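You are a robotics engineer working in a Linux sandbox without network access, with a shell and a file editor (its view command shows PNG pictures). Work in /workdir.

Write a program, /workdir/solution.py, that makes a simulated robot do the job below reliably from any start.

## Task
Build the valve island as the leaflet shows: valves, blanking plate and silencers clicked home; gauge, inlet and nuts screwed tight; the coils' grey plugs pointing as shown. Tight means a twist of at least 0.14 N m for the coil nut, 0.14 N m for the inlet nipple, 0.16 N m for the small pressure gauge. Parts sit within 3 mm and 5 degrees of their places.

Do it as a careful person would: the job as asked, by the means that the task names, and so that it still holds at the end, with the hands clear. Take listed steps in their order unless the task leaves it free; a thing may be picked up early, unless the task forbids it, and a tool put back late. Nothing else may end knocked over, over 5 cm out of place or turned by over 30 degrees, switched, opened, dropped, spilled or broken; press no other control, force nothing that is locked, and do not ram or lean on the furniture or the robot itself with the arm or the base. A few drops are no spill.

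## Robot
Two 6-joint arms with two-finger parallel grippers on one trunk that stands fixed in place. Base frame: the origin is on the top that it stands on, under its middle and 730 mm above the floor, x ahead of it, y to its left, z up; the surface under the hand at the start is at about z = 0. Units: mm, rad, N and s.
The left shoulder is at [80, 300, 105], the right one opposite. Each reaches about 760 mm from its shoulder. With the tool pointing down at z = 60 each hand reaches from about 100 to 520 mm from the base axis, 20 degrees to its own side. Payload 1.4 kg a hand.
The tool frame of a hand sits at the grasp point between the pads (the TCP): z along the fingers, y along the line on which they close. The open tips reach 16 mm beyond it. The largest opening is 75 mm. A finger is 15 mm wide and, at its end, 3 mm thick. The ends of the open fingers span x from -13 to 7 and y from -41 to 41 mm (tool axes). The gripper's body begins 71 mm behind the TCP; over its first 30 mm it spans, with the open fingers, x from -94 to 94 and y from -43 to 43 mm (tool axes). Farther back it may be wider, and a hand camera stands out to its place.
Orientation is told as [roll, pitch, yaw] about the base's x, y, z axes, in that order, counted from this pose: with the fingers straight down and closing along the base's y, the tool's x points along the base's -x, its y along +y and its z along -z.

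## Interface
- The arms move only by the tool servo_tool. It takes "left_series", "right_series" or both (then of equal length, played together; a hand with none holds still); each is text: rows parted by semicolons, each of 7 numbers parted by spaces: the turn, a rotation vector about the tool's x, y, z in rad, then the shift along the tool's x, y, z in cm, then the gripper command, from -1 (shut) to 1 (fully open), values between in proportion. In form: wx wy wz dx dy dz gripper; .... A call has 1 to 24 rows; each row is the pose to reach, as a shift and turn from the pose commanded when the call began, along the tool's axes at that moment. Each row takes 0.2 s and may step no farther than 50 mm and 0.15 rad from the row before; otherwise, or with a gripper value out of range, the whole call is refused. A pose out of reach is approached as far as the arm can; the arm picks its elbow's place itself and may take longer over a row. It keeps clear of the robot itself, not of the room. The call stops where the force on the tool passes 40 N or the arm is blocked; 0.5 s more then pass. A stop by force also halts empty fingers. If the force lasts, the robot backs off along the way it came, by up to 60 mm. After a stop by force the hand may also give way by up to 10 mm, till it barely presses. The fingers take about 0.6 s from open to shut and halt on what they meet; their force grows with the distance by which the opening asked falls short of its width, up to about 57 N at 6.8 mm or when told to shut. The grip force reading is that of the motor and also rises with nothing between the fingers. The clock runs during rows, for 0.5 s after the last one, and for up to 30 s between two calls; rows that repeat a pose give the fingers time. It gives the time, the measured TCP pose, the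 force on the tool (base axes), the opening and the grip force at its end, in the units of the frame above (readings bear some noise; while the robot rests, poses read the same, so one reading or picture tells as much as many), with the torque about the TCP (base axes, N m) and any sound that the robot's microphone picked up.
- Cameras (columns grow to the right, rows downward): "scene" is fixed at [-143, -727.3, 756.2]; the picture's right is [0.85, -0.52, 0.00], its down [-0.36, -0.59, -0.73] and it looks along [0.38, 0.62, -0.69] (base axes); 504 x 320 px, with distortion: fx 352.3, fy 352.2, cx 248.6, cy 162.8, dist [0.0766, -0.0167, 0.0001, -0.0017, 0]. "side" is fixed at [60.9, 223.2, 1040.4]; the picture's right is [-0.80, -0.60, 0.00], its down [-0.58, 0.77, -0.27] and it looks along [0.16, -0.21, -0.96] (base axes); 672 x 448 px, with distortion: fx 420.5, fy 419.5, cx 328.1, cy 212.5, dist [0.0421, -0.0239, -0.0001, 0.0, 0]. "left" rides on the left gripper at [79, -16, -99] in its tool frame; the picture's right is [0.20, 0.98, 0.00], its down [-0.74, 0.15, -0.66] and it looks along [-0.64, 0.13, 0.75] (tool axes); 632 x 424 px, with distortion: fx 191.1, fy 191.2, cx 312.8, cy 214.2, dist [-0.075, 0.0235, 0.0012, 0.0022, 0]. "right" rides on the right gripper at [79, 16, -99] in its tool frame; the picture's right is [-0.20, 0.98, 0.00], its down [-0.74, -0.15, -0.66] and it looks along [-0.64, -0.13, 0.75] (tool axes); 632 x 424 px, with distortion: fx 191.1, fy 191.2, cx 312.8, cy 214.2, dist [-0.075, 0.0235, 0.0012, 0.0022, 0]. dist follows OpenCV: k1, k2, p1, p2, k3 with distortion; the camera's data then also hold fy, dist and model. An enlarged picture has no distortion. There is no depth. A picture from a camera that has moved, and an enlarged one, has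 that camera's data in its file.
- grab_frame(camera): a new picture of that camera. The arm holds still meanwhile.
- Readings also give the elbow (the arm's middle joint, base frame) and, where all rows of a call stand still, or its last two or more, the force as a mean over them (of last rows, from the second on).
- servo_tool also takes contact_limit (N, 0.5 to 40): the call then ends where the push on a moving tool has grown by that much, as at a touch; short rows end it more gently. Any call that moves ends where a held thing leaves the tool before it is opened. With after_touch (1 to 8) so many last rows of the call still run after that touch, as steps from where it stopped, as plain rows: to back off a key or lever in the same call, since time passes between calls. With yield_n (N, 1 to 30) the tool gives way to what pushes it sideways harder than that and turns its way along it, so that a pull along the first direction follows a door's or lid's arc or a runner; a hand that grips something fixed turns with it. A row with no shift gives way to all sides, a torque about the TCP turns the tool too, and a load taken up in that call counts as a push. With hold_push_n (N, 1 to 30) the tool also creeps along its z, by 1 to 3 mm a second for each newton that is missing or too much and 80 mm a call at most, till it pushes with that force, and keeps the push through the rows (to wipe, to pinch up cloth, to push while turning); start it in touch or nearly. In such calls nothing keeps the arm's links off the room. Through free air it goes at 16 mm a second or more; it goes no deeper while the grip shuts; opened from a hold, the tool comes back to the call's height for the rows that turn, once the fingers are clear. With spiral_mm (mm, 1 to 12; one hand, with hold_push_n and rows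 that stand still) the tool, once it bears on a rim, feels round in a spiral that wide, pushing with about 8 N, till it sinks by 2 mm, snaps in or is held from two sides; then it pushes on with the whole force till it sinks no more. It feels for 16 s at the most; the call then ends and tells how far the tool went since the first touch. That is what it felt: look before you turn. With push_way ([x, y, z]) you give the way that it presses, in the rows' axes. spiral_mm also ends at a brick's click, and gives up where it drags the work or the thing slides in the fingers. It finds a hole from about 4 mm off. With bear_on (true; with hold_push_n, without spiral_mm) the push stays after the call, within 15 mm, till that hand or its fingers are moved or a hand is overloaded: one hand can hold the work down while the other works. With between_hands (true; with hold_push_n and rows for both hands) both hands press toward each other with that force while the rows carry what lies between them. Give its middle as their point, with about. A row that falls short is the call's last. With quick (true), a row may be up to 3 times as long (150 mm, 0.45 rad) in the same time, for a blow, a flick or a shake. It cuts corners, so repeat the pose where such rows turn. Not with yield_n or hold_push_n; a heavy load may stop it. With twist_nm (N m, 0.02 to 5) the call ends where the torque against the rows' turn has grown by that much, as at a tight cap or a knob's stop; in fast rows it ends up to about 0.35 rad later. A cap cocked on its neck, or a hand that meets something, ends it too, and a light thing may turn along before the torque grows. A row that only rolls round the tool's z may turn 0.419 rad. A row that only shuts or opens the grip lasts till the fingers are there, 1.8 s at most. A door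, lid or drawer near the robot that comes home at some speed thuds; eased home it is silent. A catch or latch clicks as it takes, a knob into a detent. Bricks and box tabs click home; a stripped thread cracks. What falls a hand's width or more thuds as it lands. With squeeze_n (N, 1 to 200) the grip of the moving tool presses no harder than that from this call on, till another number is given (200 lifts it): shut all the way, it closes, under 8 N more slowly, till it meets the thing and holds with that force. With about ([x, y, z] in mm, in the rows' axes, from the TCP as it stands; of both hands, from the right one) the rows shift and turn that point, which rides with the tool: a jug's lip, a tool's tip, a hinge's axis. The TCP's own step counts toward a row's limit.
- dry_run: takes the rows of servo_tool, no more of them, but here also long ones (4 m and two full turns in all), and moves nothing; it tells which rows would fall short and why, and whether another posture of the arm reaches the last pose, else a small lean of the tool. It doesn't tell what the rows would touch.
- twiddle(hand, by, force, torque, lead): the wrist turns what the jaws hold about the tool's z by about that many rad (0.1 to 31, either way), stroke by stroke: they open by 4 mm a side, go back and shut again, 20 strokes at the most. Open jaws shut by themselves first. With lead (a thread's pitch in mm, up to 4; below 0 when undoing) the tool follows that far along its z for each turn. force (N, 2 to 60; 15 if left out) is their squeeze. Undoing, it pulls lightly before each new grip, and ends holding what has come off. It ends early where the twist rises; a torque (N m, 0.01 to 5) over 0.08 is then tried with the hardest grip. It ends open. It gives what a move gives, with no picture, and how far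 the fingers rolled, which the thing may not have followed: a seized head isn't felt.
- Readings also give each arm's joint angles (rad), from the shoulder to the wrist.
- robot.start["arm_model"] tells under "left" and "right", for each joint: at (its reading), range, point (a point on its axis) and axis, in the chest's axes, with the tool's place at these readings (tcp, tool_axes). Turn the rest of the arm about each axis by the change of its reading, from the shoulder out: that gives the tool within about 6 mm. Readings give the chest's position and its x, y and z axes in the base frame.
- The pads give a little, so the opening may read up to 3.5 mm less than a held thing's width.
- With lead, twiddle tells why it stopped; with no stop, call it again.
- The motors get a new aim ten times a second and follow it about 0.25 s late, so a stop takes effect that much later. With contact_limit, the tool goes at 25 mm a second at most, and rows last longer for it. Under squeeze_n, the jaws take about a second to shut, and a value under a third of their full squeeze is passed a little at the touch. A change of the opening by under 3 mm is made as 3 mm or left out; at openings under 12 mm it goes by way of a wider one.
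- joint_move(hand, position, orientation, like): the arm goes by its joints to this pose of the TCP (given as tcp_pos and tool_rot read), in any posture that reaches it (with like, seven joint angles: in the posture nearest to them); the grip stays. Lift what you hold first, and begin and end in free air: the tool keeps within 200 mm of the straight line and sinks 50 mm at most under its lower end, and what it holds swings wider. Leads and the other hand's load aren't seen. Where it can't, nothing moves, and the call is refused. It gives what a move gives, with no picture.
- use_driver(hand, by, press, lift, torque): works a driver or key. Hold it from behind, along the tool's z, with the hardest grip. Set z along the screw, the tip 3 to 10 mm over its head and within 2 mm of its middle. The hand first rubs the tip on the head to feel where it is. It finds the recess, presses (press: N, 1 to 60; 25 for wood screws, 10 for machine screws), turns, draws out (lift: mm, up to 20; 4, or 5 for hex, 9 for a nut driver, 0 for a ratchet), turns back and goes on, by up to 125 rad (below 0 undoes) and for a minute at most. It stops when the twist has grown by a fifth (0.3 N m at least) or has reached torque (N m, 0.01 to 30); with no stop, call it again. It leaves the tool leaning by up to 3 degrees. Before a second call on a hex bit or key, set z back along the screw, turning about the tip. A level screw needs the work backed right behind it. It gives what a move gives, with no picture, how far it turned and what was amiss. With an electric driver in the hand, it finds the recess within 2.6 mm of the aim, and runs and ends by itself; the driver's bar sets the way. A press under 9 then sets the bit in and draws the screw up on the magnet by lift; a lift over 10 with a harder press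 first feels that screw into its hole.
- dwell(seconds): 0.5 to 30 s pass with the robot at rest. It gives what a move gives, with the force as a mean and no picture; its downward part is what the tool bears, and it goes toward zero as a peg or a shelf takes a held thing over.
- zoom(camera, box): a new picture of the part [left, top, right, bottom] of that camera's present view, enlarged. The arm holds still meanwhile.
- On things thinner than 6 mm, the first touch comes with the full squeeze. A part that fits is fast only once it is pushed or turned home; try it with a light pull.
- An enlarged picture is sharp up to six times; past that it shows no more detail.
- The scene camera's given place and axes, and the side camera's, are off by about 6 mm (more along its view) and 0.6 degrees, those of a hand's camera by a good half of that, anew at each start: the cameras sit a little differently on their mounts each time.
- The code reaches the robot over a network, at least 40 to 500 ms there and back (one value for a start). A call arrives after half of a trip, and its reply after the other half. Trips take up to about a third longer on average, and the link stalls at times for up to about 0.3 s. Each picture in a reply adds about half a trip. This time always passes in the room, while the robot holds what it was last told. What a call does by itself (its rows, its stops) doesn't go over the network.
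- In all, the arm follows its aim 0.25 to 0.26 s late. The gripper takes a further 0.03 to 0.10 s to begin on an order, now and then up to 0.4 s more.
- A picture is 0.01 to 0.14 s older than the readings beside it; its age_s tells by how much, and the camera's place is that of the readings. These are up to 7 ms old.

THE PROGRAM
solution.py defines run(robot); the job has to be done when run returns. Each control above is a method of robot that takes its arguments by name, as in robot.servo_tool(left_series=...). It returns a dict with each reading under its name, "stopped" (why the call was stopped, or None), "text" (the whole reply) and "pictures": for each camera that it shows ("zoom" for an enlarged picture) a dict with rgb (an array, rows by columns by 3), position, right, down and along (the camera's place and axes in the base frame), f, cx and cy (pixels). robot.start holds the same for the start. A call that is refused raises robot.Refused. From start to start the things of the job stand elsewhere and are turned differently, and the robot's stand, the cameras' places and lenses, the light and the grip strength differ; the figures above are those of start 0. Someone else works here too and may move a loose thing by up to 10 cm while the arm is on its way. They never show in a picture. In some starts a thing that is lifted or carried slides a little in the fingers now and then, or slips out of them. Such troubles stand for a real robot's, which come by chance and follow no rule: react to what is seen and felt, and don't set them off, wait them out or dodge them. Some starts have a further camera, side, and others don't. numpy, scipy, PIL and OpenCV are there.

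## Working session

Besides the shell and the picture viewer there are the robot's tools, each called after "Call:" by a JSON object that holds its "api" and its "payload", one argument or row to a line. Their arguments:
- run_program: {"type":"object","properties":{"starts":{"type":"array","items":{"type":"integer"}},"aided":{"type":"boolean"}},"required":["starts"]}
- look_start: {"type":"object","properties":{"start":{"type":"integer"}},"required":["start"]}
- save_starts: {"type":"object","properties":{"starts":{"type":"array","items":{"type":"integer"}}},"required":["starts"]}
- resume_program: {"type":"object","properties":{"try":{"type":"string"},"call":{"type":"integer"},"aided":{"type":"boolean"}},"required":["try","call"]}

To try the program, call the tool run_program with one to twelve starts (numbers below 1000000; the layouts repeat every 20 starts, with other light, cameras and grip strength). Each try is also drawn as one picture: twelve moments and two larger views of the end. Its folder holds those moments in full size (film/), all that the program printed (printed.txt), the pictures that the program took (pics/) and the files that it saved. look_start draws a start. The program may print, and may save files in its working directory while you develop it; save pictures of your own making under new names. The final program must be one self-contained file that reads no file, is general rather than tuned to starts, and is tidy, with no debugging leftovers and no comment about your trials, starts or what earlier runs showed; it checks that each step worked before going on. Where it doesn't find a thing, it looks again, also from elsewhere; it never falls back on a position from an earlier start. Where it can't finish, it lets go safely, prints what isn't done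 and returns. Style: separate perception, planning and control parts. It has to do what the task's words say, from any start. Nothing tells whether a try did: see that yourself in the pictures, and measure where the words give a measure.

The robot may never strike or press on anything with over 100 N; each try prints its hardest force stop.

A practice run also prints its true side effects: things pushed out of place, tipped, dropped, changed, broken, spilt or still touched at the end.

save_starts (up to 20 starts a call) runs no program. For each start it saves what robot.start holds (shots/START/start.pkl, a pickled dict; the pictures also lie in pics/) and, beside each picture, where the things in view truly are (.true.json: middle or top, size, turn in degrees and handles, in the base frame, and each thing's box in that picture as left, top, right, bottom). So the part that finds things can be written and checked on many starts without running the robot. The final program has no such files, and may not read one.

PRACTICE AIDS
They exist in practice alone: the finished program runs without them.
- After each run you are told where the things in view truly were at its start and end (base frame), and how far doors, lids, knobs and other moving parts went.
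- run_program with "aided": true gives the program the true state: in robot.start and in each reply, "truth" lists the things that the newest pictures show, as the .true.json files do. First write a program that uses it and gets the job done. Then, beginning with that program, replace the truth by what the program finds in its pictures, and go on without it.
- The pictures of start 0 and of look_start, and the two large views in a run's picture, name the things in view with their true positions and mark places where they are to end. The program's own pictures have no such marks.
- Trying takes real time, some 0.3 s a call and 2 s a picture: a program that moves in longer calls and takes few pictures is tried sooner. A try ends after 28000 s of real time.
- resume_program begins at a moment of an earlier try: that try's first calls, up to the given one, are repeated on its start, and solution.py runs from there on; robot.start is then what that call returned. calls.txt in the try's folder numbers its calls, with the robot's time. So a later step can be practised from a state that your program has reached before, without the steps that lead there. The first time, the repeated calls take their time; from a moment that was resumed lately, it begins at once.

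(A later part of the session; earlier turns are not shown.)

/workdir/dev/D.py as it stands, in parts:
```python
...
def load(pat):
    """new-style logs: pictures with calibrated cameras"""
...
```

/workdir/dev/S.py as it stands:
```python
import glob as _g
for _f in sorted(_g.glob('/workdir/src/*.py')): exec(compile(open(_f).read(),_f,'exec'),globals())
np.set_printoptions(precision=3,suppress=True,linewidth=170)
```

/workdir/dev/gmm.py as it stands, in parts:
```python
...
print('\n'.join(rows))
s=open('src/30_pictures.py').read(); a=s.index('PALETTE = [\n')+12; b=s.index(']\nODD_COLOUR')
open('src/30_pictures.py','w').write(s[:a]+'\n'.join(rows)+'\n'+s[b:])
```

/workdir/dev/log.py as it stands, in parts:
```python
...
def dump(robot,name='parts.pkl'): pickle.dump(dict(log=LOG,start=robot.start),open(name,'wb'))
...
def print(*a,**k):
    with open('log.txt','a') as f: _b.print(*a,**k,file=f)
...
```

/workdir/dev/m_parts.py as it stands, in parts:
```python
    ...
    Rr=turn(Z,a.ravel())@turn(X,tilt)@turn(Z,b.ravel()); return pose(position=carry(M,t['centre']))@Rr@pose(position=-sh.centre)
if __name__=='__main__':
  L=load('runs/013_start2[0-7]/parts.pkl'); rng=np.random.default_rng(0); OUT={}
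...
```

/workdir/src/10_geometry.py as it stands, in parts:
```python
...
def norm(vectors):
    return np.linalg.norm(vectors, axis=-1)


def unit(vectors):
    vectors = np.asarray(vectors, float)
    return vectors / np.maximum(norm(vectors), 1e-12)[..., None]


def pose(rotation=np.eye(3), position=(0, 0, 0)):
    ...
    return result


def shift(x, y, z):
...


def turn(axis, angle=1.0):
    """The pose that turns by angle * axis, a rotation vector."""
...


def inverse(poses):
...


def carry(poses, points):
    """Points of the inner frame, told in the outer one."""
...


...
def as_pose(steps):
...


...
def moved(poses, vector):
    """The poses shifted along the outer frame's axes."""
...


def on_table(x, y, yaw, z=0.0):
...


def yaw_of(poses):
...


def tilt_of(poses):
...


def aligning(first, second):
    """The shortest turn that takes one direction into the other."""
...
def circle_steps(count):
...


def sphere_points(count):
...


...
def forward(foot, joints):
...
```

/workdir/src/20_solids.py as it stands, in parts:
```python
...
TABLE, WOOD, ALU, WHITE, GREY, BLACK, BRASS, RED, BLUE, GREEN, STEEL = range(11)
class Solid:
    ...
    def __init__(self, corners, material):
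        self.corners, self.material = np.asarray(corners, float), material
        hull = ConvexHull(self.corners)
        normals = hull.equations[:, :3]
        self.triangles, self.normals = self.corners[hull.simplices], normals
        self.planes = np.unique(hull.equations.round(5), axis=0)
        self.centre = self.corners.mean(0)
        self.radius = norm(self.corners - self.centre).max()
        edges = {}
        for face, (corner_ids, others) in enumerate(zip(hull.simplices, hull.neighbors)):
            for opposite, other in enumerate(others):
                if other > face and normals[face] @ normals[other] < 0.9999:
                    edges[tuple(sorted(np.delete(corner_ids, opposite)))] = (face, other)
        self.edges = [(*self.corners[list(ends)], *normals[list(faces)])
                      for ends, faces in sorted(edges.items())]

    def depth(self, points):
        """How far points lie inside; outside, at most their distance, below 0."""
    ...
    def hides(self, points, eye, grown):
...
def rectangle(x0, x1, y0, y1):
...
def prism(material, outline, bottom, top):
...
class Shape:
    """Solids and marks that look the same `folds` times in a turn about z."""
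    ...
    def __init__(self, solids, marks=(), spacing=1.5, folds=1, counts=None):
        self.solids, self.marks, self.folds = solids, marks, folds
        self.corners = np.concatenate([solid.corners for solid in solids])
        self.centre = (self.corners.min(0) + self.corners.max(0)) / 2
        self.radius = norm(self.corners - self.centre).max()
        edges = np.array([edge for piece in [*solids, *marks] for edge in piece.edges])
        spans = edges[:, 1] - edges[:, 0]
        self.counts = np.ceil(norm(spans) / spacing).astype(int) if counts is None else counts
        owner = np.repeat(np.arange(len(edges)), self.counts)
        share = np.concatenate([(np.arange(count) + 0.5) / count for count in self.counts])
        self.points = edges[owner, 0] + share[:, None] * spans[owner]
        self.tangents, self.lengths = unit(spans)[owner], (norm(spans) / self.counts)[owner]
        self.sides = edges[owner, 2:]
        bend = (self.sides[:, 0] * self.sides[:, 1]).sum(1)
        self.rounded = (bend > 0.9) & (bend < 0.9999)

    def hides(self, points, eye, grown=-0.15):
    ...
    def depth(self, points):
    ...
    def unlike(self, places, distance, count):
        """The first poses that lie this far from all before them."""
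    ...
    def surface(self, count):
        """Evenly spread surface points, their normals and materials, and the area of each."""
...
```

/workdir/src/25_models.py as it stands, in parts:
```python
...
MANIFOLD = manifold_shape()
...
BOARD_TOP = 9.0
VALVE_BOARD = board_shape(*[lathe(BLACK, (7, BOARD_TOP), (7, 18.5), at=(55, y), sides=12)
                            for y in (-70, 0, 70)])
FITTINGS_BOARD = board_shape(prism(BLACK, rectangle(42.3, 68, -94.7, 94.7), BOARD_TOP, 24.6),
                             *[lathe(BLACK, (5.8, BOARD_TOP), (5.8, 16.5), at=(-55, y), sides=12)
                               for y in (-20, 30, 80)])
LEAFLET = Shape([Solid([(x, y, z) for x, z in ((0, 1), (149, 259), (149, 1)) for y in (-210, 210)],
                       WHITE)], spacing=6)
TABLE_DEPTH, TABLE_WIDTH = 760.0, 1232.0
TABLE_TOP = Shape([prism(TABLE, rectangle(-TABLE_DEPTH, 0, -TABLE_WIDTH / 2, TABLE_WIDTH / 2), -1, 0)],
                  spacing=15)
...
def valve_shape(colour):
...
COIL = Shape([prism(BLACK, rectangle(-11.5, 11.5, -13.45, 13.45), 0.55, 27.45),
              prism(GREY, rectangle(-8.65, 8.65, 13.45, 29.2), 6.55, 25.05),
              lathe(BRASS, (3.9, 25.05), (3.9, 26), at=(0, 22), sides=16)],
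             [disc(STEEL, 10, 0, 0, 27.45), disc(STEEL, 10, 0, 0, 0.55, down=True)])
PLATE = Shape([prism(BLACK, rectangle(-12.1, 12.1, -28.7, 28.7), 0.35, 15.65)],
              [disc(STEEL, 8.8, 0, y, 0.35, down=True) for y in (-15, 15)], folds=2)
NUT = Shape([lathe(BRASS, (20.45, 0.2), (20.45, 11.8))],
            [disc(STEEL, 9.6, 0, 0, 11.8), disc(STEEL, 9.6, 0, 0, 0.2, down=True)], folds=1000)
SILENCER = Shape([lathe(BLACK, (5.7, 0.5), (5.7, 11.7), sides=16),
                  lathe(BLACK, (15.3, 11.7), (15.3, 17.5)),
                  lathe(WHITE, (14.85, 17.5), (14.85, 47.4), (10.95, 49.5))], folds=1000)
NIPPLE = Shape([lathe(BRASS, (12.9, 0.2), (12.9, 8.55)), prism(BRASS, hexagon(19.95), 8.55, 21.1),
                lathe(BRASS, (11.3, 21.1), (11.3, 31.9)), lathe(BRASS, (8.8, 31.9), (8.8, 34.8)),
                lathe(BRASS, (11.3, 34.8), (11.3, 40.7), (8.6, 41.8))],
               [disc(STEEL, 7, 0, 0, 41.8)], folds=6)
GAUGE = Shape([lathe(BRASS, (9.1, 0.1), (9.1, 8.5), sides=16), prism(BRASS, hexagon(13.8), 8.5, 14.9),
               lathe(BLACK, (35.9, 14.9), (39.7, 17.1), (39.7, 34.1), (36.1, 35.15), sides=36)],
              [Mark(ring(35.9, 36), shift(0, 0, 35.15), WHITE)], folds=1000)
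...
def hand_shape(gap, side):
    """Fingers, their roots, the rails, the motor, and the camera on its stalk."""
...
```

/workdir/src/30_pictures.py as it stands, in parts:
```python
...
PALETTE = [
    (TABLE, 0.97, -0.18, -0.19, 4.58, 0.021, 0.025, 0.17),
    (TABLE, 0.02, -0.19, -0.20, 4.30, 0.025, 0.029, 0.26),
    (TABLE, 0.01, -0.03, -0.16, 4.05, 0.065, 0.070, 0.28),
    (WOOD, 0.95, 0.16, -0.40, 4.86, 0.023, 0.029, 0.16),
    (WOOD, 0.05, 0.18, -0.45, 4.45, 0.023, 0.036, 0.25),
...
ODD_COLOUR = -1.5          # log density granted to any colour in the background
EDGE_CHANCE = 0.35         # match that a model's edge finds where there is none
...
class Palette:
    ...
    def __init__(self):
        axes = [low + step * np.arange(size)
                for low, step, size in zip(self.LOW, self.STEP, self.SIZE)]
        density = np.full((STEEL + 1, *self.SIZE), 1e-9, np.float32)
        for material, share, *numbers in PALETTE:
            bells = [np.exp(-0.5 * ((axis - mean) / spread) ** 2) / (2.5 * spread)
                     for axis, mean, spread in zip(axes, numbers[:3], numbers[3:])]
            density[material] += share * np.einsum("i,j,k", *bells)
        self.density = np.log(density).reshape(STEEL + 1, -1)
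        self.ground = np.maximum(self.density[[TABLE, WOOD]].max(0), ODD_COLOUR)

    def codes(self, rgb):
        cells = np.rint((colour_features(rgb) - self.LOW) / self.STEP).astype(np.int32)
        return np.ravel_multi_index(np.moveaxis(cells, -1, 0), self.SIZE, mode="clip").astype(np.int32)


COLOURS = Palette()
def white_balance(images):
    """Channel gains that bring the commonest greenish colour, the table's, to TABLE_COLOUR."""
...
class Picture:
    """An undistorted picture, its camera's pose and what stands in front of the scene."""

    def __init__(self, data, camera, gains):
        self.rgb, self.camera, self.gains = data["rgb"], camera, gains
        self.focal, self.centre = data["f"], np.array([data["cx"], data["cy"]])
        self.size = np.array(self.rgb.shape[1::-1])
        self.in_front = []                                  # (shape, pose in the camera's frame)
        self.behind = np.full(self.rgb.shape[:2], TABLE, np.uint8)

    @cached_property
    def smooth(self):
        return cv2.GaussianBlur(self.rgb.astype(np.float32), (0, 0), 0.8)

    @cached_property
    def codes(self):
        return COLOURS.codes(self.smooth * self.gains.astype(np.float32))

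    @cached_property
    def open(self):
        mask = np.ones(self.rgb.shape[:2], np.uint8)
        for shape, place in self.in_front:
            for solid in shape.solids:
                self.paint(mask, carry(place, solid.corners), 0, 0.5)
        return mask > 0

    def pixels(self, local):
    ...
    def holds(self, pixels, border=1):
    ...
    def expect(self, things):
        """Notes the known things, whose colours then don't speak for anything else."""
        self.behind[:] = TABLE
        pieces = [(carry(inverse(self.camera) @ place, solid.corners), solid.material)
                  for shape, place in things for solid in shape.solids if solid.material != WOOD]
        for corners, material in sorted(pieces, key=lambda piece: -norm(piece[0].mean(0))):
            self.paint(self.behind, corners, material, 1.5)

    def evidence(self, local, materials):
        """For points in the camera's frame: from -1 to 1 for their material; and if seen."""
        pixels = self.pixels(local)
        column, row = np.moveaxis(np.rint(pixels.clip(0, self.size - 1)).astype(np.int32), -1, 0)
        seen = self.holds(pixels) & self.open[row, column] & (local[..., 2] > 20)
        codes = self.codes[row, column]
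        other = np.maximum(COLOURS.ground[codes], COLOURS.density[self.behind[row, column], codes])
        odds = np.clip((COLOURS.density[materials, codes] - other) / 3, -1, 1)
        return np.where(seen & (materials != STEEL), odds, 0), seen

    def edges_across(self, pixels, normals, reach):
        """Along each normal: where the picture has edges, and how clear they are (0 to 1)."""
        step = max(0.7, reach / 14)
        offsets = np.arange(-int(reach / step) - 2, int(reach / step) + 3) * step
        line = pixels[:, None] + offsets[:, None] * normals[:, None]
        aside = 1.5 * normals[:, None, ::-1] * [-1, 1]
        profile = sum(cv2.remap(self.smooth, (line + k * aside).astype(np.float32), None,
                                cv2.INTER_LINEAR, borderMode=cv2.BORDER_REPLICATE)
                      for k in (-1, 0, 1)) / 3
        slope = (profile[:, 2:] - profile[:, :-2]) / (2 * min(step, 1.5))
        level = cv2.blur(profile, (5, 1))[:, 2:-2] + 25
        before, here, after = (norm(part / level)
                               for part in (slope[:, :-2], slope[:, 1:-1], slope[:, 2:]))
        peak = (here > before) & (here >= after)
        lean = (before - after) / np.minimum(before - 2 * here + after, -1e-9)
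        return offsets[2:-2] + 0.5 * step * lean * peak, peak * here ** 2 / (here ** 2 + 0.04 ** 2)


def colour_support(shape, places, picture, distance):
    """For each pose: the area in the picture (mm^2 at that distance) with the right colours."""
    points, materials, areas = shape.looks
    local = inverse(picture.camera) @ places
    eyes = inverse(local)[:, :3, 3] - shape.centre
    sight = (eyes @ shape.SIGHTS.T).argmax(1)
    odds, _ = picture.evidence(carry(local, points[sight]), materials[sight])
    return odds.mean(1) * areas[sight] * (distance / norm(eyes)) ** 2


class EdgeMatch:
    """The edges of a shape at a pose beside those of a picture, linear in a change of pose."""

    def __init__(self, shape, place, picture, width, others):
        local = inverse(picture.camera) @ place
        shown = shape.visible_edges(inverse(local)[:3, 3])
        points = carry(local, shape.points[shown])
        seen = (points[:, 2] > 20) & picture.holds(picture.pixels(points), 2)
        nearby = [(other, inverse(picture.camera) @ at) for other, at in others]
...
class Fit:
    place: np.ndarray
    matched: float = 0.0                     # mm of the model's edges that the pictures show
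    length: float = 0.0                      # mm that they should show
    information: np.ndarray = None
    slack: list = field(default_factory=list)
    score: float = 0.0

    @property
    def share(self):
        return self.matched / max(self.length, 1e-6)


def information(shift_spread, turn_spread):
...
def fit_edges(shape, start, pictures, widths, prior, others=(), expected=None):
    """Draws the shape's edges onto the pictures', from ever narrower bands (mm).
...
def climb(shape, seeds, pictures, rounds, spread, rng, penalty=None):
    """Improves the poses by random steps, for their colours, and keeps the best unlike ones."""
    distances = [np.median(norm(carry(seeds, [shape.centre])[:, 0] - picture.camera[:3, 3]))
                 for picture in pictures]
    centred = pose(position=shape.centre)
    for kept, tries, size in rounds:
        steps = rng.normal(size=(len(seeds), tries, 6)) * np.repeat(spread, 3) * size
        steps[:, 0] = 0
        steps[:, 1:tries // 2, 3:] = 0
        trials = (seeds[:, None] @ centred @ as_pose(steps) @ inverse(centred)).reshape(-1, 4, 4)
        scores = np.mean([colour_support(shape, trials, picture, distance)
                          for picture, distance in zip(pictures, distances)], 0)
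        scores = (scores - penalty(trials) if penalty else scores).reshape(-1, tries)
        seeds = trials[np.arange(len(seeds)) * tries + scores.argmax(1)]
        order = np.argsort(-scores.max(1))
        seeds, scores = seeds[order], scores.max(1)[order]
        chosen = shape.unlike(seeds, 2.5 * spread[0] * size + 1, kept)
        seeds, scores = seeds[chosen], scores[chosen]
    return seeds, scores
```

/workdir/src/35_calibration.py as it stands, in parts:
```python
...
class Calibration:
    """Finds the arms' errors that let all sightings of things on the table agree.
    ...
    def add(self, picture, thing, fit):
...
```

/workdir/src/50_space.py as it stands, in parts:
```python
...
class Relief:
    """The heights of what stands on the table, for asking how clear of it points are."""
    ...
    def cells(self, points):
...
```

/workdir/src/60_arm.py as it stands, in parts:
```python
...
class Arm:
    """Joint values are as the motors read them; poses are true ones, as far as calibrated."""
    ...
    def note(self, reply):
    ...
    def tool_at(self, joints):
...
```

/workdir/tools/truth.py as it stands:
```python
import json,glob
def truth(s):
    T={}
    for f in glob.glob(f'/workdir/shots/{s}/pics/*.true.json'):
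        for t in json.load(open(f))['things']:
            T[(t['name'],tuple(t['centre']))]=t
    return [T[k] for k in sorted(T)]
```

```bash
cd /workdir; python - <<'E'
s=open('src/30_pictures.py').read()
old=s[s.index('        density = np.full((STEEL + 1'):s.index('    def codes(self, rgb):')]
new='''        density = np.full((STEEL, *self.SIZE), 1e-9, np.float32)
        for material, share, *numbers in PALETTE:
            for part, widening in ((0.95, 1.25), (0.05, 3.0)):
                bells = [np.exp(-0.5 * ((axis - mean) / spread) ** 2) / (2.5 * spread) for
                         axis, mean, spread in zip(axes, numbers[:3], widening * np.array(numbers[3:]))]
                density[material] += part * share * np.einsum("i,j,k", *bells)
        self.density = np.log(np.r_[density, np.ones((1, *self.SIZE))], dtype=np.float16).reshape(STEEL + 1, -1)

    def odds(self, codes, materials, behind):
        """From -1 to 1: how much the colours speak for the materials, against what may be behind."""
        other = np.full(codes.shape, ODD_COLOUR, np.float32)
        for ground in (TABLE, WOOD):
            other = np.where(materials == ground, other, np.maximum(other, self.density[ground, codes]))
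        other = np.where(behind == TABLE, other, np.maximum(other, self.density[behind, codes]))
        return np.clip((self.density[materials, codes] - other) / 3, -1, 1) * (materials != STEEL)

'''
s=s.replace(old,new)
old=s[s.index('        codes = self.codes[row, column]'):s.index('    def edges_across')]
s=s.replace(old,'''        return seen * COLOURS.odds(self.codes[row, column], materials, self.behind[row, column]), seen

''')
s=s.replace("for shape, place in things for solid in shape.solids if solid.material != WOOD]","for shape, place in things for solid in shape.solids\n                  if solid.material not in (WOOD, STEEL)]")
old=s[s.index('def colour_support'):s.index('class EdgeMatch')]
s=s.replace(old,'''def colour_support(shape, places, picture, distance):
    """For each pose: the area (mm^2 at that distance) with the right colours, and all that is seen."""
    points, materials, areas = shape.looks
    local = inverse(picture.camera) @ places
    eyes = inverse(local)[:, :3, 3] - shape.centre
    sight = (eyes @ shape.SIGHTS.T).argmax(1)
    odds, seen = picture.evidence(carry(local, points[sight]), materials[sight])
    area = areas[sight] * (distance / norm(eyes)) ** 2
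    return odds.mean(1) * area, (seen & (materials[sight] != STEEL)).mean(1) * area


''')
s=s.replace("colour_support(shape, trials, picture, distance)\n","colour_support(shape, trials, picture, distance)[0]\n")
s=s.replace("    score: float = 0.0\n","    colour: float = 0.0                      # from -1 to 1: how well the colours agree\n    score: float = 0.0                       # all evidence for it, in mm^2\n")
open('src/30_pictures.py','w').write(s)
E
cat > src/27_kinds.py <<'E'
# ======================================================================================
# Geometry: the kinds of parts, and where the leaflet puts them
# ======================================================================================

@dataclass(eq=False)
class Kind:
    name: str
    shape: Shape
    count: int
    colours: tuple                    # the materials that give it away from afar
    ups: list                         # its directions that point up when it rests
    twins: list = ()                  # turns that change its looks but little


def half_turns(centre, *axes):
    return [shift(*centre) @ turn(axis, np.pi) @ inverse(shift(*centre)) for axis in axes]


def valve_kind(name, colour):
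    return Kind(name, valve_shape(colour), 1, (colour,), [Z, X, -X, Y, -Y],
                half_turns((0, 0, 15), X, Y, Z))


BLUE_VALVE, RED_VALVE, GREEN_VALVE = (valve_kind(f"{name} valve", colour) for name, colour
                                      in (("blue", BLUE), ("red", RED), ("green", GREEN)))
COIL_KIND = Kind("coil", COIL, 3, (BLACK,), [Z, X, -X, -Z, Y], half_turns((0, 0, 14), Y))
PLATE_KIND = Kind("blanking plate", PLATE, 1, (BLACK,), [Z, X, -Z], half_turns((0, 0, 8), Y))
NUT_KIND = Kind("coil nut", NUT, 3, (BRASS,), [Z, X])
SILENCER_KIND = Kind("silencer", SILENCER, 2, (WHITE,), [X])
NIPPLE_KIND = Kind("inlet nipple", NIPPLE, 1, (BRASS,), [Y, Z], half_turns((0, 0, 17), X))
GAUGE_KIND = Kind("gauge", GAUGE, 1, (WHITE, BLACK), [Z, unit([0.73, 0, 0.68]), X, -Z])
KINDS = [BLUE_VALVE, RED_VALVE, GREEN_VALVE, GAUGE_KIND, SILENCER_KIND, COIL_KIND, PLATE_KIND,
         NIPPLE_KIND, NUT_KIND]


@dataclass(eq=False)
class Thing:
    """A shape at a pose.  Parts have a kind; they are loose, held or fitted."""

    shape: Shape
    place: np.ndarray
    kind: Kind = None
    state: str = "loose"

    @property
    def centre(self):
        return carry(self.place, self.shape.centre)

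    def __iter__(self):
        return iter((self.shape, self.place))
E
cat > src/40_finding.py <<'E'
# ======================================================================================
# Perception: finding the table, the boards, the leaflet and the manifold
# ======================================================================================

RANDOM = np.random.default_rng(0)


def grid_of(*axes):
    return np.stack(np.meshgrid(*axes, indexing="ij"), -1)


def haloed(shape, width):
    """The shape's big pieces with a strip of bare table round them."""
    (x0, y0, _), (x1, y1, _) = shape.corners.min(0) - width, shape.corners.max(0) + width
    return Shape([solid for solid in shape.solids if solid.radius > 50]
                 + [prism(TABLE, rectangle(x0, x1, y0, y1), -1, 0)], spacing=100)


def find_flat(shape, seeds, pictures, turns=(0,)):
    """The best fit of a big thing that stands on the table near one of the seeds."""
    def lifted(places):
        return shape.radius * ((places[:, 2, 3] / 15) ** 2 + (tilt_of(places) / 0.06) ** 2)

    rounds = [(80, 2, 1), (20, 24, 1), (6, 60, 0.5), (3, 100, 0.25)]
    places, _ = climb(HALOS[shape], seeds, pictures, rounds, (10, 0.06), RANDOM, lifted)
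    fits = [fit_edges(shape, place @ turn(Z, angle), pictures, (10, 6, 3, 1.5, 0.7), information(30, 0.1))
            for place in places for angle in turns]
    return max(fits, key=lambda fit: fit.matched - EDGE_CHANCE * fit.length)


HALOS = {shape: haloed(shape, 20) for shape in (MANIFOLD, VALVE_BOARD, FITTINGS_BOARD, LEAFLET)}


def seeds_on_table(xs, ys, yaws):
    return on_table(*grid_of(xs, ys, yaws).reshape(-1, 3).T)


def find_manifold(picture, near=None):
    """Anywhere between the arms, or near where it is thought to be."""
    if near is None:
        seeds = seeds_on_table(np.arange(170, 431, 30), np.arange(-190, 131, 30), circle_steps(20)[:10])
        fit = find_flat(MANIFOLD, seeds, [picture], (0, np.pi))
    else:
        fit = fit_edges(MANIFOLD, near, [picture], (6, 3, 1.5, 0.7), information(30, 0.1))
        if fit.share < 0.7:
            seeds = near @ as_pose(RANDOM.normal(size=(100, 6)) * [15, 15, 5, 0.02, 0.02, 0.05])
            fit = max(fit, find_flat(MANIFOLD, seeds, [picture]), key=lambda fit: fit.share)
    return fit_edges(MANIFOLD, fit.place, [picture], (0.7, 0.4), information(30, 0.1))


def levelled(place):
    return on_table(*place[:2, 3], yaw_of(place))


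def find_board(side, pictures):
    seeds = seeds_on_table(np.arange(220, 441, 30), side * np.arange(160, 501, 30), (-0.2, 0, 0.2))
    fits = {shape: find_flat(shape, seeds, pictures) for shape in (VALVE_BOARD, FITTINGS_BOARD)}
    shape = max(fits, key=lambda shape: fits[shape].matched - 0.5 * fits[shape].length)
    return Thing(shape, levelled(fits[shape].place)) if fits[shape].share > 0.5 else None


def find_leaflet(pictures):
    seeds = seeds_on_table(np.arange(380, 621, 30), np.arange(-240, 201, 40), (-0.15, 0, 0.15))
    fit = find_flat(LEAFLET, seeds, pictures)
    return Thing(LEAFLET, levelled(fit.place)) if fit.share > 0.45 else None


def find_table(boards, pictures):
    """The table's pose, told by the middle of its far edge; the boards lie about its middle."""
    x, y, _ = np.mean([board.place[:3, 3] for board in boards], 0)
    start, prior = shift(x + TABLE_DEPTH / 2 - 10, y + 20, 0), information([20, 20, 2], [0.003, 0.003, 0.01])
    fits = [fit_edges(TABLE_TOP, start @ shift(0, aside, 0), pictures, (12, 8, 4, 3), prior, expected=start)
            for aside in (-20, 0, 20)]
    return Thing(TABLE_TOP, levelled(max(fits, key=lambda fit: fit.share).place))


# ======================================================================================
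# Perception: finding the parts
# ======================================================================================

def best_views(pictures, point, radius, count, others=()):
    """Sharp pictures of a point from unlike sides."""
    around = point + radius * np.r_[np.eye(3), -np.eye(3)[:2], np.zeros((1, 3))]
    sights, worth = np.array([unit(picture.camera[:3, 3] - point) for picture in pictures]), []
    for picture in pictures:
        local = carry(inverse(picture.camera), around)
        _, seen = picture.evidence(local, np.full(len(around), STEEL))
        for shape, place in others:
            back = inverse(place)
            seen &= ~shape.hides(carry(back, around), carry(back, picture.camera[:3, 3]), -3)
        worth.append((seen.mean() > 0.6) * seen.mean() ** 2 * picture.focal / norm(local[-1]))
    worth, chosen = np.array(worth), []
    while len(chosen) < count and worth.max() > 0:
        chosen.append(worth.argmax())
        worth = worth * np.minimum(norm(sights - sights[chosen[-1]]) / 0.6, 1)
    return [pictures[index] for index in chosen]


def support_gap(shape, places, ground):
    """How far the shape floats above the ground; below 0 when it sinks in."""
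    points = carry(places, shape.outline)
    return (points[..., 2] - ground.height(points)).min(-1)


def judge(shape, fit, pictures):
    """Adds the colours' verdict to a fit of edges."""
    distances = [norm(picture.camera[:3, 3] - carry(fit.place, shape.centre)) for picture in pictures]
    right, seen = np.sum([colour_support(shape, fit.place[None], picture, distance)
                          for picture, distance in zip(pictures, distances)], 0)[:, 0]
    fit.colour = right / max(seen, 1.0)
    fit.score = (right + 10 * (fit.matched - EDGE_CHANCE * fit.length)) / len(pictures)
    return fit


def fit_part(kind, starts, pictures, others=(), widths=(2.5, 1.3, 0.7), twins=True):
    """The best fit from these poses, and from the look-alike turns of that one."""
    def fit(start, bands):
        found = fit_edges(kind.shape, start, pictures, bands, information(5, 0.15), others)
        return judge(kind.shape, found, pictures)

    best = max((fit(start, widths) for start in starts), key=lambda fit: fit.score)
    if twins and kind.twins:
        turned = [best.place, *[best.place @ twin for twin in kind.twins]]
        best = max((fit(start, (1.3, *widths[-1:] * 2)) for start in turned), key=lambda fit: fit.score)
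    return best


@cache
def attitudes(kind):
    """The turns in which a kind may be found: at rest, or leaning."""
    period = 2 * np.pi / min(kind.shape.folds, 12)
    ups = [*kind.ups, *(up for up in sphere_points(26 * min(kind.shape.folds, 3))
                        if np.arctan2(up[1], up[0]) % (2 * np.pi) < period)]
    turns = (turn(Z, circle_steps(12)) @ np.array([aligning(up, Z) for up in ups])[:, None]).reshape(-1, 4, 4)
    turns = turns @ inverse(shift(*kind.shape.centre))
    return turns[kind.shape.unlike(turns, 0.2 * kind.shape.radius, 400)]


def search_part(kind, spot, pictures, ground, others=()):
    """The best fit of a kind, in any attitude, that lies about a spot of the table."""
    def unlikely(places):
        floating = np.abs(support_gap(shape, places, ground))
        return shape.radius * np.clip(floating - 3, 0, 12)

    shape = kind.shape
    seeds = moved(attitudes(kind), [*spot[:2], 0])
    seeds = moved(seeds, -support_gap(shape, seeds, ground)[:, None] * Z)
    rounds = [(40, 8, 1.6), (14, 24, 1), (7, 50, 0.6), (4, 60, 0.3)]
    places, scores = climb(shape, seeds, pictures, rounds, (3.5, 0.15), RANDOM, unlikely)
    if scores[0] < 0.25 * shape.looks[2].mean():
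        return Fit(places[0])
    return fit_part(kind, places, pictures, others)


def believable(fit):
    return fit.colour > 0.3 and fit.share > 0.42 and fit.colour + 2 * fit.share > 1.55


class ColourMap:
    """For each cell of the table: how much the pictures speak for each material above it."""

    CELL = 4.0

    def __init__(self, pictures, ground, low, high):
        self.cells = grid_of(*[np.arange(a, b, self.CELL) for a, b in zip(low, high)], [0.0])[:, :, 0]
        self.cells[..., 2] = ground.height(self.cells)
        self.levels = {height: self.gather(pictures, height) for height in (4, 10, 24)}

    def gather(self, pictures, height):
        points = (self.cells + height * Z).reshape(-1, 3)
        sums, counts = np.zeros((STEEL, len(points))), np.zeros(len(points))
        for picture in pictures:
            local = carry(inverse(picture.camera), points)
            inside = np.flatnonzero(picture.holds(picture.pixels(local)) & (local[:, 2] > 20))
            odds, seen = picture.evidence(local[inside], np.arange(STEEL)[:, None])
            sums[:, inside] += odds
            counts[inside] += seen
        self.views = counts.reshape(self.cells.shape[:2])
        return (sums / np.maximum(counts, 1.5)).reshape(STEEL, *self.cells.shape[:2])

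    def peaks(self, materials, count):
        """The spots where these materials show most."""
        odds = np.max([cv2.GaussianBlur(self.levels[height][material], (0, 0), 1.2)
                       for height in (10, 24) for material in materials], 0)
        odds = cv2.GaussianBlur(odds, (0, 0), 1.0) - 9 * (self.cells[..., 2] > 45)
        tops = (odds == cv2.dilate(odds, np.ones((7, 7)))) & (odds > -0.35)
        return self.cells[tops][np.argsort(-odds[tops])[:count]]

    def clutter(self):
        """The cells that show neither table nor board."""
        bare = self.levels[4][[TABLE, WOOD]].max(0)
        return self.cells[(bare < -0.1) & (self.cells[..., 2] <= BOARD_TOP + 1)]


def overlap(first, second):
    """The share of the smaller thing that lies within the other."""
    small, big = sorted((first, second), key=lambda thing: thing.shape.radius)
    if norm(small.centre - big.centre) > small.shape.radius + big.shape.radius:
        return 0.0
    points = small.shape.centre + 0.7 * (small.shape.outline - small.shape.centre)
    return (big.shape.depth(carry(inverse(big.place) @ small.place, points)) > -1).mean()


def find_parts(wanted, pictures, colours, ground, known):
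    """The best fits for the wanted {kind: number} that keep out of the known things."""
    found = []
    for kind, number in wanted.items():
        for spot in colours.peaks(kind.colours, 2 * number + 2 + 8 * (BLACK in kind.colours)):
            taken = [thing for thing, fit in found if fit.share > 0.6 and fit.colour > 0.65]
            if any(thing.shape.depth(carry(inverse(thing.place), [spot + 10 * Z]))[0] > 0
                   for thing in [*known, *taken] if thing.kind):
                continue
            near = [thing for thing in [*known, *taken] if norm(thing.centre - spot) < thing.shape.radius + 60]
            views = best_views(pictures, spot + 12 * Z, 12, 4, near)
            fit = views and search_part(kind, spot, views, ground, near)
            if fit and believable(fit):
                found.append((Thing(kind.shape, fit.place, kind), fit))
    chosen = []
    for thing, fit in sorted(found, key=lambda pair: -pair[1].score * pair[1].share ** 2):
        if (sum(other.kind is thing.kind for other in chosen) < wanted[thing.kind]
                and all(overlap(thing, other) < 0.2 for other in [*known, *chosen] if other.kind)):
            chosen.append(thing)
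    return chosen, found
E
python - <<'E'
s=open('/workdir/src/20_solids.py').read()
s=s.replace('''    @cached_property
    def looks(self):''','''    @cached_property
    def outline(self):
        """Few points that span the shape: its hull's corners and some of its surface."""
        corners = self.corners[ConvexHull(self.corners).vertices]
        return np.r_[corners[::1 + len(corners) // 40], self.surface(30)[0]]

    @cached_property
    def looks(self):''')
open('/workdir/src/20_solids.py','w').write(s)
E
cat > dev/off.py <<'E'
import sys; sys.path[:0]=['dev']
from D import *
import types
np.set_printoptions(precision=2,suppress=True,linewidth=170)
def replay(f):
    D=pickle.load(open(f,'rb')); rb=types.SimpleNamespace(start=D['start']); arms=[Arm(rb,'left'),Arm(rb,'right')]; res=[l for l in D['log'] if l['tag']=='result'][-1]
    L=[l for l in D['log'] if 'pic' in l]
    for l in L: l['pic']['rgb']=cv2.imdecode(l['pic']['rgb'],1)
    for i,a in enumerate(arms):
        a.mount=res['fmounts'][i]; ls=[l for l in L if l['hand']==a.hand]; a.gains=white_balance([l['pic']['rgb'] for l in ls[:5]])
        for l in ls:
            a.note(l['r']); l['P']=P=Picture(l['pic'],forward(a.base,a.joints+res['errors'][i])@res['mounts'][i],a.gains); P.arm,P.joints=a,a.joints.copy()
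            h=hand_shape(a.gap,a.side); h.solids=h.solids[:-2]; P.in_front=[(h,inverse(a.mount))]
    man=Thing(MANIFOLD,res['man']); cal=Calibration(arms)
    for l in L:
        if l['tag'] in('cal','over'):
            f=find_manifold(l['P'],man.place)
            if f.share>.6: cal.add(l['P'],man,f)
    def solve():
        t=cal.solve()
        for l in L: P=l['P']; P.camera=P.arm.tool_at(P.joints)@P.arm.mount
        return t
    solve(); return arms,L,man,cal,solve
if __name__=='__main__':
  for s in map(int,sys.argv[1:]):
    t0=time.time(); arms,L,man,cal,solve=replay(glob.glob(f'runs/01[3-9]_start{s}/parts.pkl')[-1]); TR=truth(s%20); t1=time.time()
    W=[l['P'] for l in L if l['tag']=='wide']; SV=[l['P'] for l in L if l['tag']=='survey']
    B=[find_board(a.side,[p for p in W if p.arm is a]) for a in arms]; lf=find_leaflet(W); t2=time.time()
    for P in SV+W:
        for b in B:
            g=fit_edges(b.shape,b.place,[P],(5,3,1.5,.8),information(8,.03))
            if g.length>400 and g.share>.55: cal.add(P,b,g)
    tr=solve(); tb=find_table(B,W); t3=time.time()
    print(s,'man',man.place[:2,3],[t['centre'][:2] for t in TR if 'manif' in t['name']],'boards',[(b.shape is VALVE_BOARD,b.place[:2,3]) for b in B],'leaf',lf.place[:2,3],'table',tb.place[:2,3]-B[0].place[:2,3],len(tr),np.percentile(tr,[10,50]))
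    fixed=[man,lf,*B]; ground=Relief(fixed)
    for P in SV: P.expect(fixed)
    cm=ColourMap(SV,ground,(115,tb.place[1,3]-610),(620,tb.place[1,3]+610)); t4=time.time()
    ch,found=find_parts({k:k.count for k in KINDS},SV,cm,ground,fixed); t5=time.time()
    fit={id(t):f for t,f in found}; used=set(); E=[]
    for t in TR:
        if max(t['size'])>100: continue
        c=[p for p in ch if p.kind.name.split()[-1] in t['name'].split()[-1] and norm(p.centre-t['centre'])<14]
        if not c: print('   MISS',t['name'],t['centre'],t['tilt'],[(p.kind.name,round(f.share,2),round(f.colour,2)) for p,f in found if norm(p.centre-t['centre'])<25]); continue
        p=c[0]; used.add(id(p)); dt=np.degrees(tilt_of(p.place))-t['tilt']; f=fit[id(p)]; E.append([*(p.centre-t['centre']),f.share,f.colour])
        if p.kind is NUT_KIND: dt=min(abs(dt),abs(180-np.degrees(tilt_of(p.place))-t['tilt']))
        if abs(dt)>8: print('   TILT',t['name'],t['centre'],t['tilt'],round(dt))
    for p in ch:
        if id(p) not in used: print('   FALSE',p.kind.name,p.centre,round(fit[id(p)].share,2),round(fit[id(p)].colour,2))
    E=np.array(E); print('   err',E.mean(0)[:3],np.abs(E[:,:3]).max(0),'min share/col',E[:,3:].min(0),'times',np.diff([t0,t1,t2,t3,t4,t5]).round())
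    pickle.dump(([(p.kind.name,p.place) for p in ch],[t.place for t in fixed],tb.place,cm.clutter()),open(f'/tmp/scene{s}.pkl','wb'))
E
export OMP_NUM_THREADS=1 OPENBLAS_NUM_THREADS=1; (python dev/off.py 20 21 22 23 > /tmp/o1 2>&1 & python dev/off.py 24 25 26 27 > /tmp/o2 2>&1; wait); cat /tmp/o1 /tmp/o2 | sed 's/array//g; s/np.float..//g'
```

```text
/workdir/src/30_pictures.py:63: RuntimeWarning: divide by zero encountered in log
  self.density = np.log(np.r_[density, np.ones((1, *self.SIZE))], dtype=).reshape(STEEL + 1, -1)
20 man [238.27 -82.81] [[238.0, -82.0]] boards [(True, ([315.09, 214.36])), (False, ([ 315.89, -417.45]))] leaf [486.6  -94.28] table [ 372.12 -287.06] 57 [0.47 0.75]
   MISS blue valve [285.0, 160.0, 22.0] 90 []
   MISS green valve [270.0, 215.0, 43.0] 0 []
   MISS inlet nipple [411.0, -292.0, 12.0] 84 []
   err [ 0.71 -0.5  -1.14] [2.19 1.72 3.11] min share/col [0.75 0.47] times [ 2.  1.  1.  1. 14.]
21 man [342.96 -77.22] [[344.0, -73.0]] boards [(True, ([364.39, 212.7 ])), (False, ([ 364.4 , -409.89]))] leaf [ 528.12 -120.13] table [ 366.73 -290.28] 53 [0.43 0.73]
   MISS blue valve [343.0, 119.0, 22.0] 90 []
   err [-0.76 -3.95 -1.07] [1.61 7.27 2.01] min share/col [0.66 0.34] times [ 2.  1.  1.  1. 12.]
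22 man [242.75 -84.5 ] [[242.0, -84.0]] boards [(True, ([324.79, 253.5 ])), (False, ([ 317.75, -351.5 ]))] leaf [488.62 -52.43] table [ 360.88 -277.56] 55 [0.27 0.61]
   MISS blue valve [276.0, 187.0, 43.0] 0 []
   TILT coil nut [261.0, -279.0, 15.0] 0 31
   MISS inlet nipple [381.0, -476.0, 19.0] 90 []
   MISS red valve [202.0, 362.0, 22.0] 90 []
   err [-0.59  0.27 -1.63] [2.32 1.29 3.51] min share/col [0.52 0.53] times [ 2.  1.  1.  1. 11.]
23 man [312.25  -5.7 ] [[311.0, -5.0]] boards [(True, ([365.17, 315.18])), (False, ([ 366.25, -306.01]))] leaf [520.27 -24.78] table [ 368.18 -291.7 ] 53 [0.61 0.79]
   MISS blue valve [326.0, 199.0, 22.0] 90 []
   MISS coil nut [344.0, -224.0, 15.0] 0 []
   MISS green valve [318.0, 260.0, 22.0] 90 []
   MISS red valve [281.0, 389.0, 22.0] 90 []
   err [ 0.79 -0.46 -0.71] [1.7  1.41 1.31] min share/col [0.78 0.44] times [1. 1. 1. 1. 8.]
/workdir/src/30_pictures.py:63: RuntimeWarning: divide by zero encountered in log
  self.density = np.log(np.r_[density, np.ones((1, *self.SIZE))], dtype=).reshape(STEEL + 1, -1)
24 man [261.91  55.12] [[261.0, 55.0]] boards [(True, ([265.92, 315.78])), (False, ([ 264.69, -305.27]))] leaf [435.62  -3.63] table [ 371.32 -292.94] 43 [0.49 0.76]
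   MISS blanking plate [201.0, -406.0, 17.0] 0 [('gauge', (0.49), (0.94)), ('coil', (0.5), (0.64)), ('blanking plate', (0.57), (0.93))]
   MISS blue valve [220.0, 245.0, 43.0] 0 []
   MISS green valve [220.0, 315.0, 43.0] 0 []
   MISS inlet nipple [410.0, -368.0, 12.0] 81 [('coil nut', (0.59), (0.59))]
   MISS red valve [173.0, 410.0, 22.0] 90 []
   FALSE blanking plate [ 108.03 -258.05   29.55] 0.64 0.77
   err [-0.53  0.47 -0.33] [1.81 1.73 2.1 ] min share/col [0.78 0.54] times [ 2.  1.  1.  1. 11.]
25 man [246.65  -3.68] [[246.0, -3.0]] boards [(True, ([278.53, 304.8 ])), (False, ([ 266.8 , -305.71]))] leaf [439.56 -18.97] table [ 356.06 -280.34] 52 [0.43 0.73]
   MISS blue valve [242.0, 218.0, 22.0] 90 []
   MISS coil nut [215.0, -366.0, 15.0] 0 []
   MISS coil nut [232.0, -222.0, 15.0] 0 []
   MISS green valve [234.0, 304.0, 43.0] 0 []
   MISS red valve [206.0, 392.0, 22.0] 90 [('red valve', (0.55), (0.49))]
   TILT silencer [369.0, -349.0, 17.0] 91 -8
   FALSE blue valve [234.95 253.26  20.66] 0.53 0.48
   FALSE red valve [224.83 395.01   6.07] 0.55 0.49
   err [ 0.29 -0.61 -1.42] [1.35 2.57 4.54] min share/col [0.6  0.37] times [ 1.  1.  1.  1. 12.]
26 man [260.26   0.67] [[259.0, -1.0]] boards [(True, ([316.17, 265.68])), (False, ([ 291.3 , -377.95]))] leaf [467.67 -90.29] table [ 367.92 -294.24] 53 [0.24 0.66]
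   MISS blue valve [270.0, 195.0, 43.0] 0 []
   MISS coil nut [247.0, -207.0, 6.0] 0 []
   MISS coil nut [279.0, -480.0, 15.0] 0 []
   MISS red valve [277.0, 388.0, 22.0] 86 []
   err [-0.73  0.38 -2.07] [2.39 1.02 4.1 ] min share/col [0.64 0.33] times [ 1.  1.  1.  1. 11.]
27 man [285.    45.07] [[284.0, 45.0]] boards [(True, ([365.96, 315.85])), (False, ([ 365.41, -305.22]))] leaf [539.61 101.93] table [ 370.8 -294.6] 50 [0.4  0.72]
   MISS blue valve [320.0, 245.0, 43.0] 0 []
   MISS coil nut [310.0, -152.0, 6.0] 0 []
   MISS red valve [260.0, 438.0, 22.0] 90 []
   err [ 0.16 -0.   -1.2 ] [2.   2.83 3.16] min share/col [0.64 0.35] times [ 1.  1.  1.  1. 11.]
```

```bash
cd /workdir; python - <<'E'
s=open('src/30_pictures.py').read()
s=s.replace("self.density = np.log(np.r_[density, np.ones((1, *self.SIZE))], dtype=np.float16).reshape(STEEL + 1, -1)","self.density = np.log(density).reshape(STEEL + 1, -1)").replace("np.full((STEEL, *self.SIZE), 1e-9","np.full((STEEL + 1, *self.SIZE), 1e-9")
open('src/30_pictures.py','w').write(s)
s=open('src/20_solids.py').read()
s=s.replace("        self.centre = (self.corners.min(0) + self.corners.max(0)) / 2\n","        volumes = [solid.volume for solid in solids]\n        self.centre = np.average([solid.centre for solid in solids], 0, volumes)\n").replace("        self.centre = self.corners.mean(0)\n","        self.centre, self.volume = self.corners.mean(0), hull.volume\n")
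open('src/20_solids.py','w').write(s)
s=open('dev/off.py').read()
s=s.replace("p.centre","mid(p)").replace("def replay","def mid(p): return carry(p.place,(p.shape.corners.min(0)+p.shape.corners.max(0))/2)\ndef replay")
s=s.replace("    print(s,'man'","    print(s)\n    0 and print(s,'man'")
open('dev/off.py','w').write(s)
E
cat > dev/both.sh <<'E'
export OMP_NUM_THREADS=1 OPENBLAS_NUM_THREADS=1
(python $1 $2 > /tmp/o1 2>&1 & python $1 $3 > /tmp/o2 2>&1; wait); cat /tmp/o1 /tmp/o2 | sed 's/array//g; s/np.float..//g'
E
bash dev/both.sh dev/off.py "20 21 22 23" "24 25 26 27"
```

```text
20
   TILT coil nut [292.0, -348.0, 15.0] 0 61
   MISS green valve [270.0, 215.0, 43.0] 0 []
   MISS inlet nipple [411.0, -292.0, 12.0] 84 []
   err [ 0.69 -0.46 -1.16] [2.18 1.72 2.79] min share/col [0.5  0.43] times [ 2.  1.  1.  1. 13.]
21
   MISS green valve [320.0, 215.0, 43.0] 0 []
   err [-0.33 -3.98 -1.42] [3.19 8.74 2.86] min share/col [0.69 0.39] times [1. 1. 1. 1. 9.]
22
   MISS blue valve [276.0, 187.0, 43.0] 0 []
   TILT coil nut [261.0, -279.0, 15.0] 0 14
   MISS inlet nipple [381.0, -476.0, 19.0] 90 []
   MISS red valve [202.0, 362.0, 22.0] 90 []
   err [-0.6   0.23 -1.78] [2.33 1.32 3.56] min share/col [0.61 0.51] times [ 2.  1.  1.  1. 10.]
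23
   MISS blue valve [326.0, 199.0, 22.0] 90 []
   MISS coil nut [344.0, -224.0, 15.0] 0 []
   MISS red valve [281.0, 389.0, 22.0] 90 []
   err [ 0.46 -0.32 -0.6 ] [1.64 1.51 1.89] min share/col [0.67 0.44] times [1. 1. 1. 1. 9.]
24
   MISS blanking plate [201.0, -406.0, 17.0] 0 [('gauge', (0.57), (0.96)), ('coil', (0.46), (0.89)), ('blanking plate', (0.44), (0.84))]
   MISS blue valve [220.0, 245.0, 43.0] 0 []
   MISS green valve [220.0, 315.0, 43.0] 0 []
   FALSE blanking plate [110.08 333.24  19.7 ] 0.71 0.89
   err [-0.64  0.44 -0.42] [1.79 2.15 1.98] min share/col [0.78 0.35] times [ 2.  1.  1.  1. 10.]
25
   MISS inlet nipple [427.0, -238.0, 10.0] 90 [('coil nut', (0.47), (0.66))]
   err [ 0.25 -0.48 -0.87] [2.39 2.58 2.02] min share/col [0.55 0.45] times [ 1.  1.  1.  1. 10.]
26
   MISS blue valve [270.0, 195.0, 43.0] 0 []
   MISS coil nut [206.0, -308.0, 15.0] 0 []
   MISS coil nut [247.0, -207.0, 6.0] 0 []
   MISS coil nut [279.0, -480.0, 15.0] 0 []
   MISS green valve [235.0, 261.0, 22.0] 90 []
   err [-0.55  0.44 -2.18] [2.35 1.85 4.04] min share/col [0.56 0.46] times [1. 1. 1. 1. 9.]
27
   MISS blue valve [320.0, 245.0, 43.0] 0 []
   MISS coil nut [310.0, -152.0, 6.0] 0 []
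   err [ 0.1   0.18 -1.07] [1.98 2.81 3.16] min share/col [0.6  0.35] times [ 1.  1.  1.  1. 10.]
```

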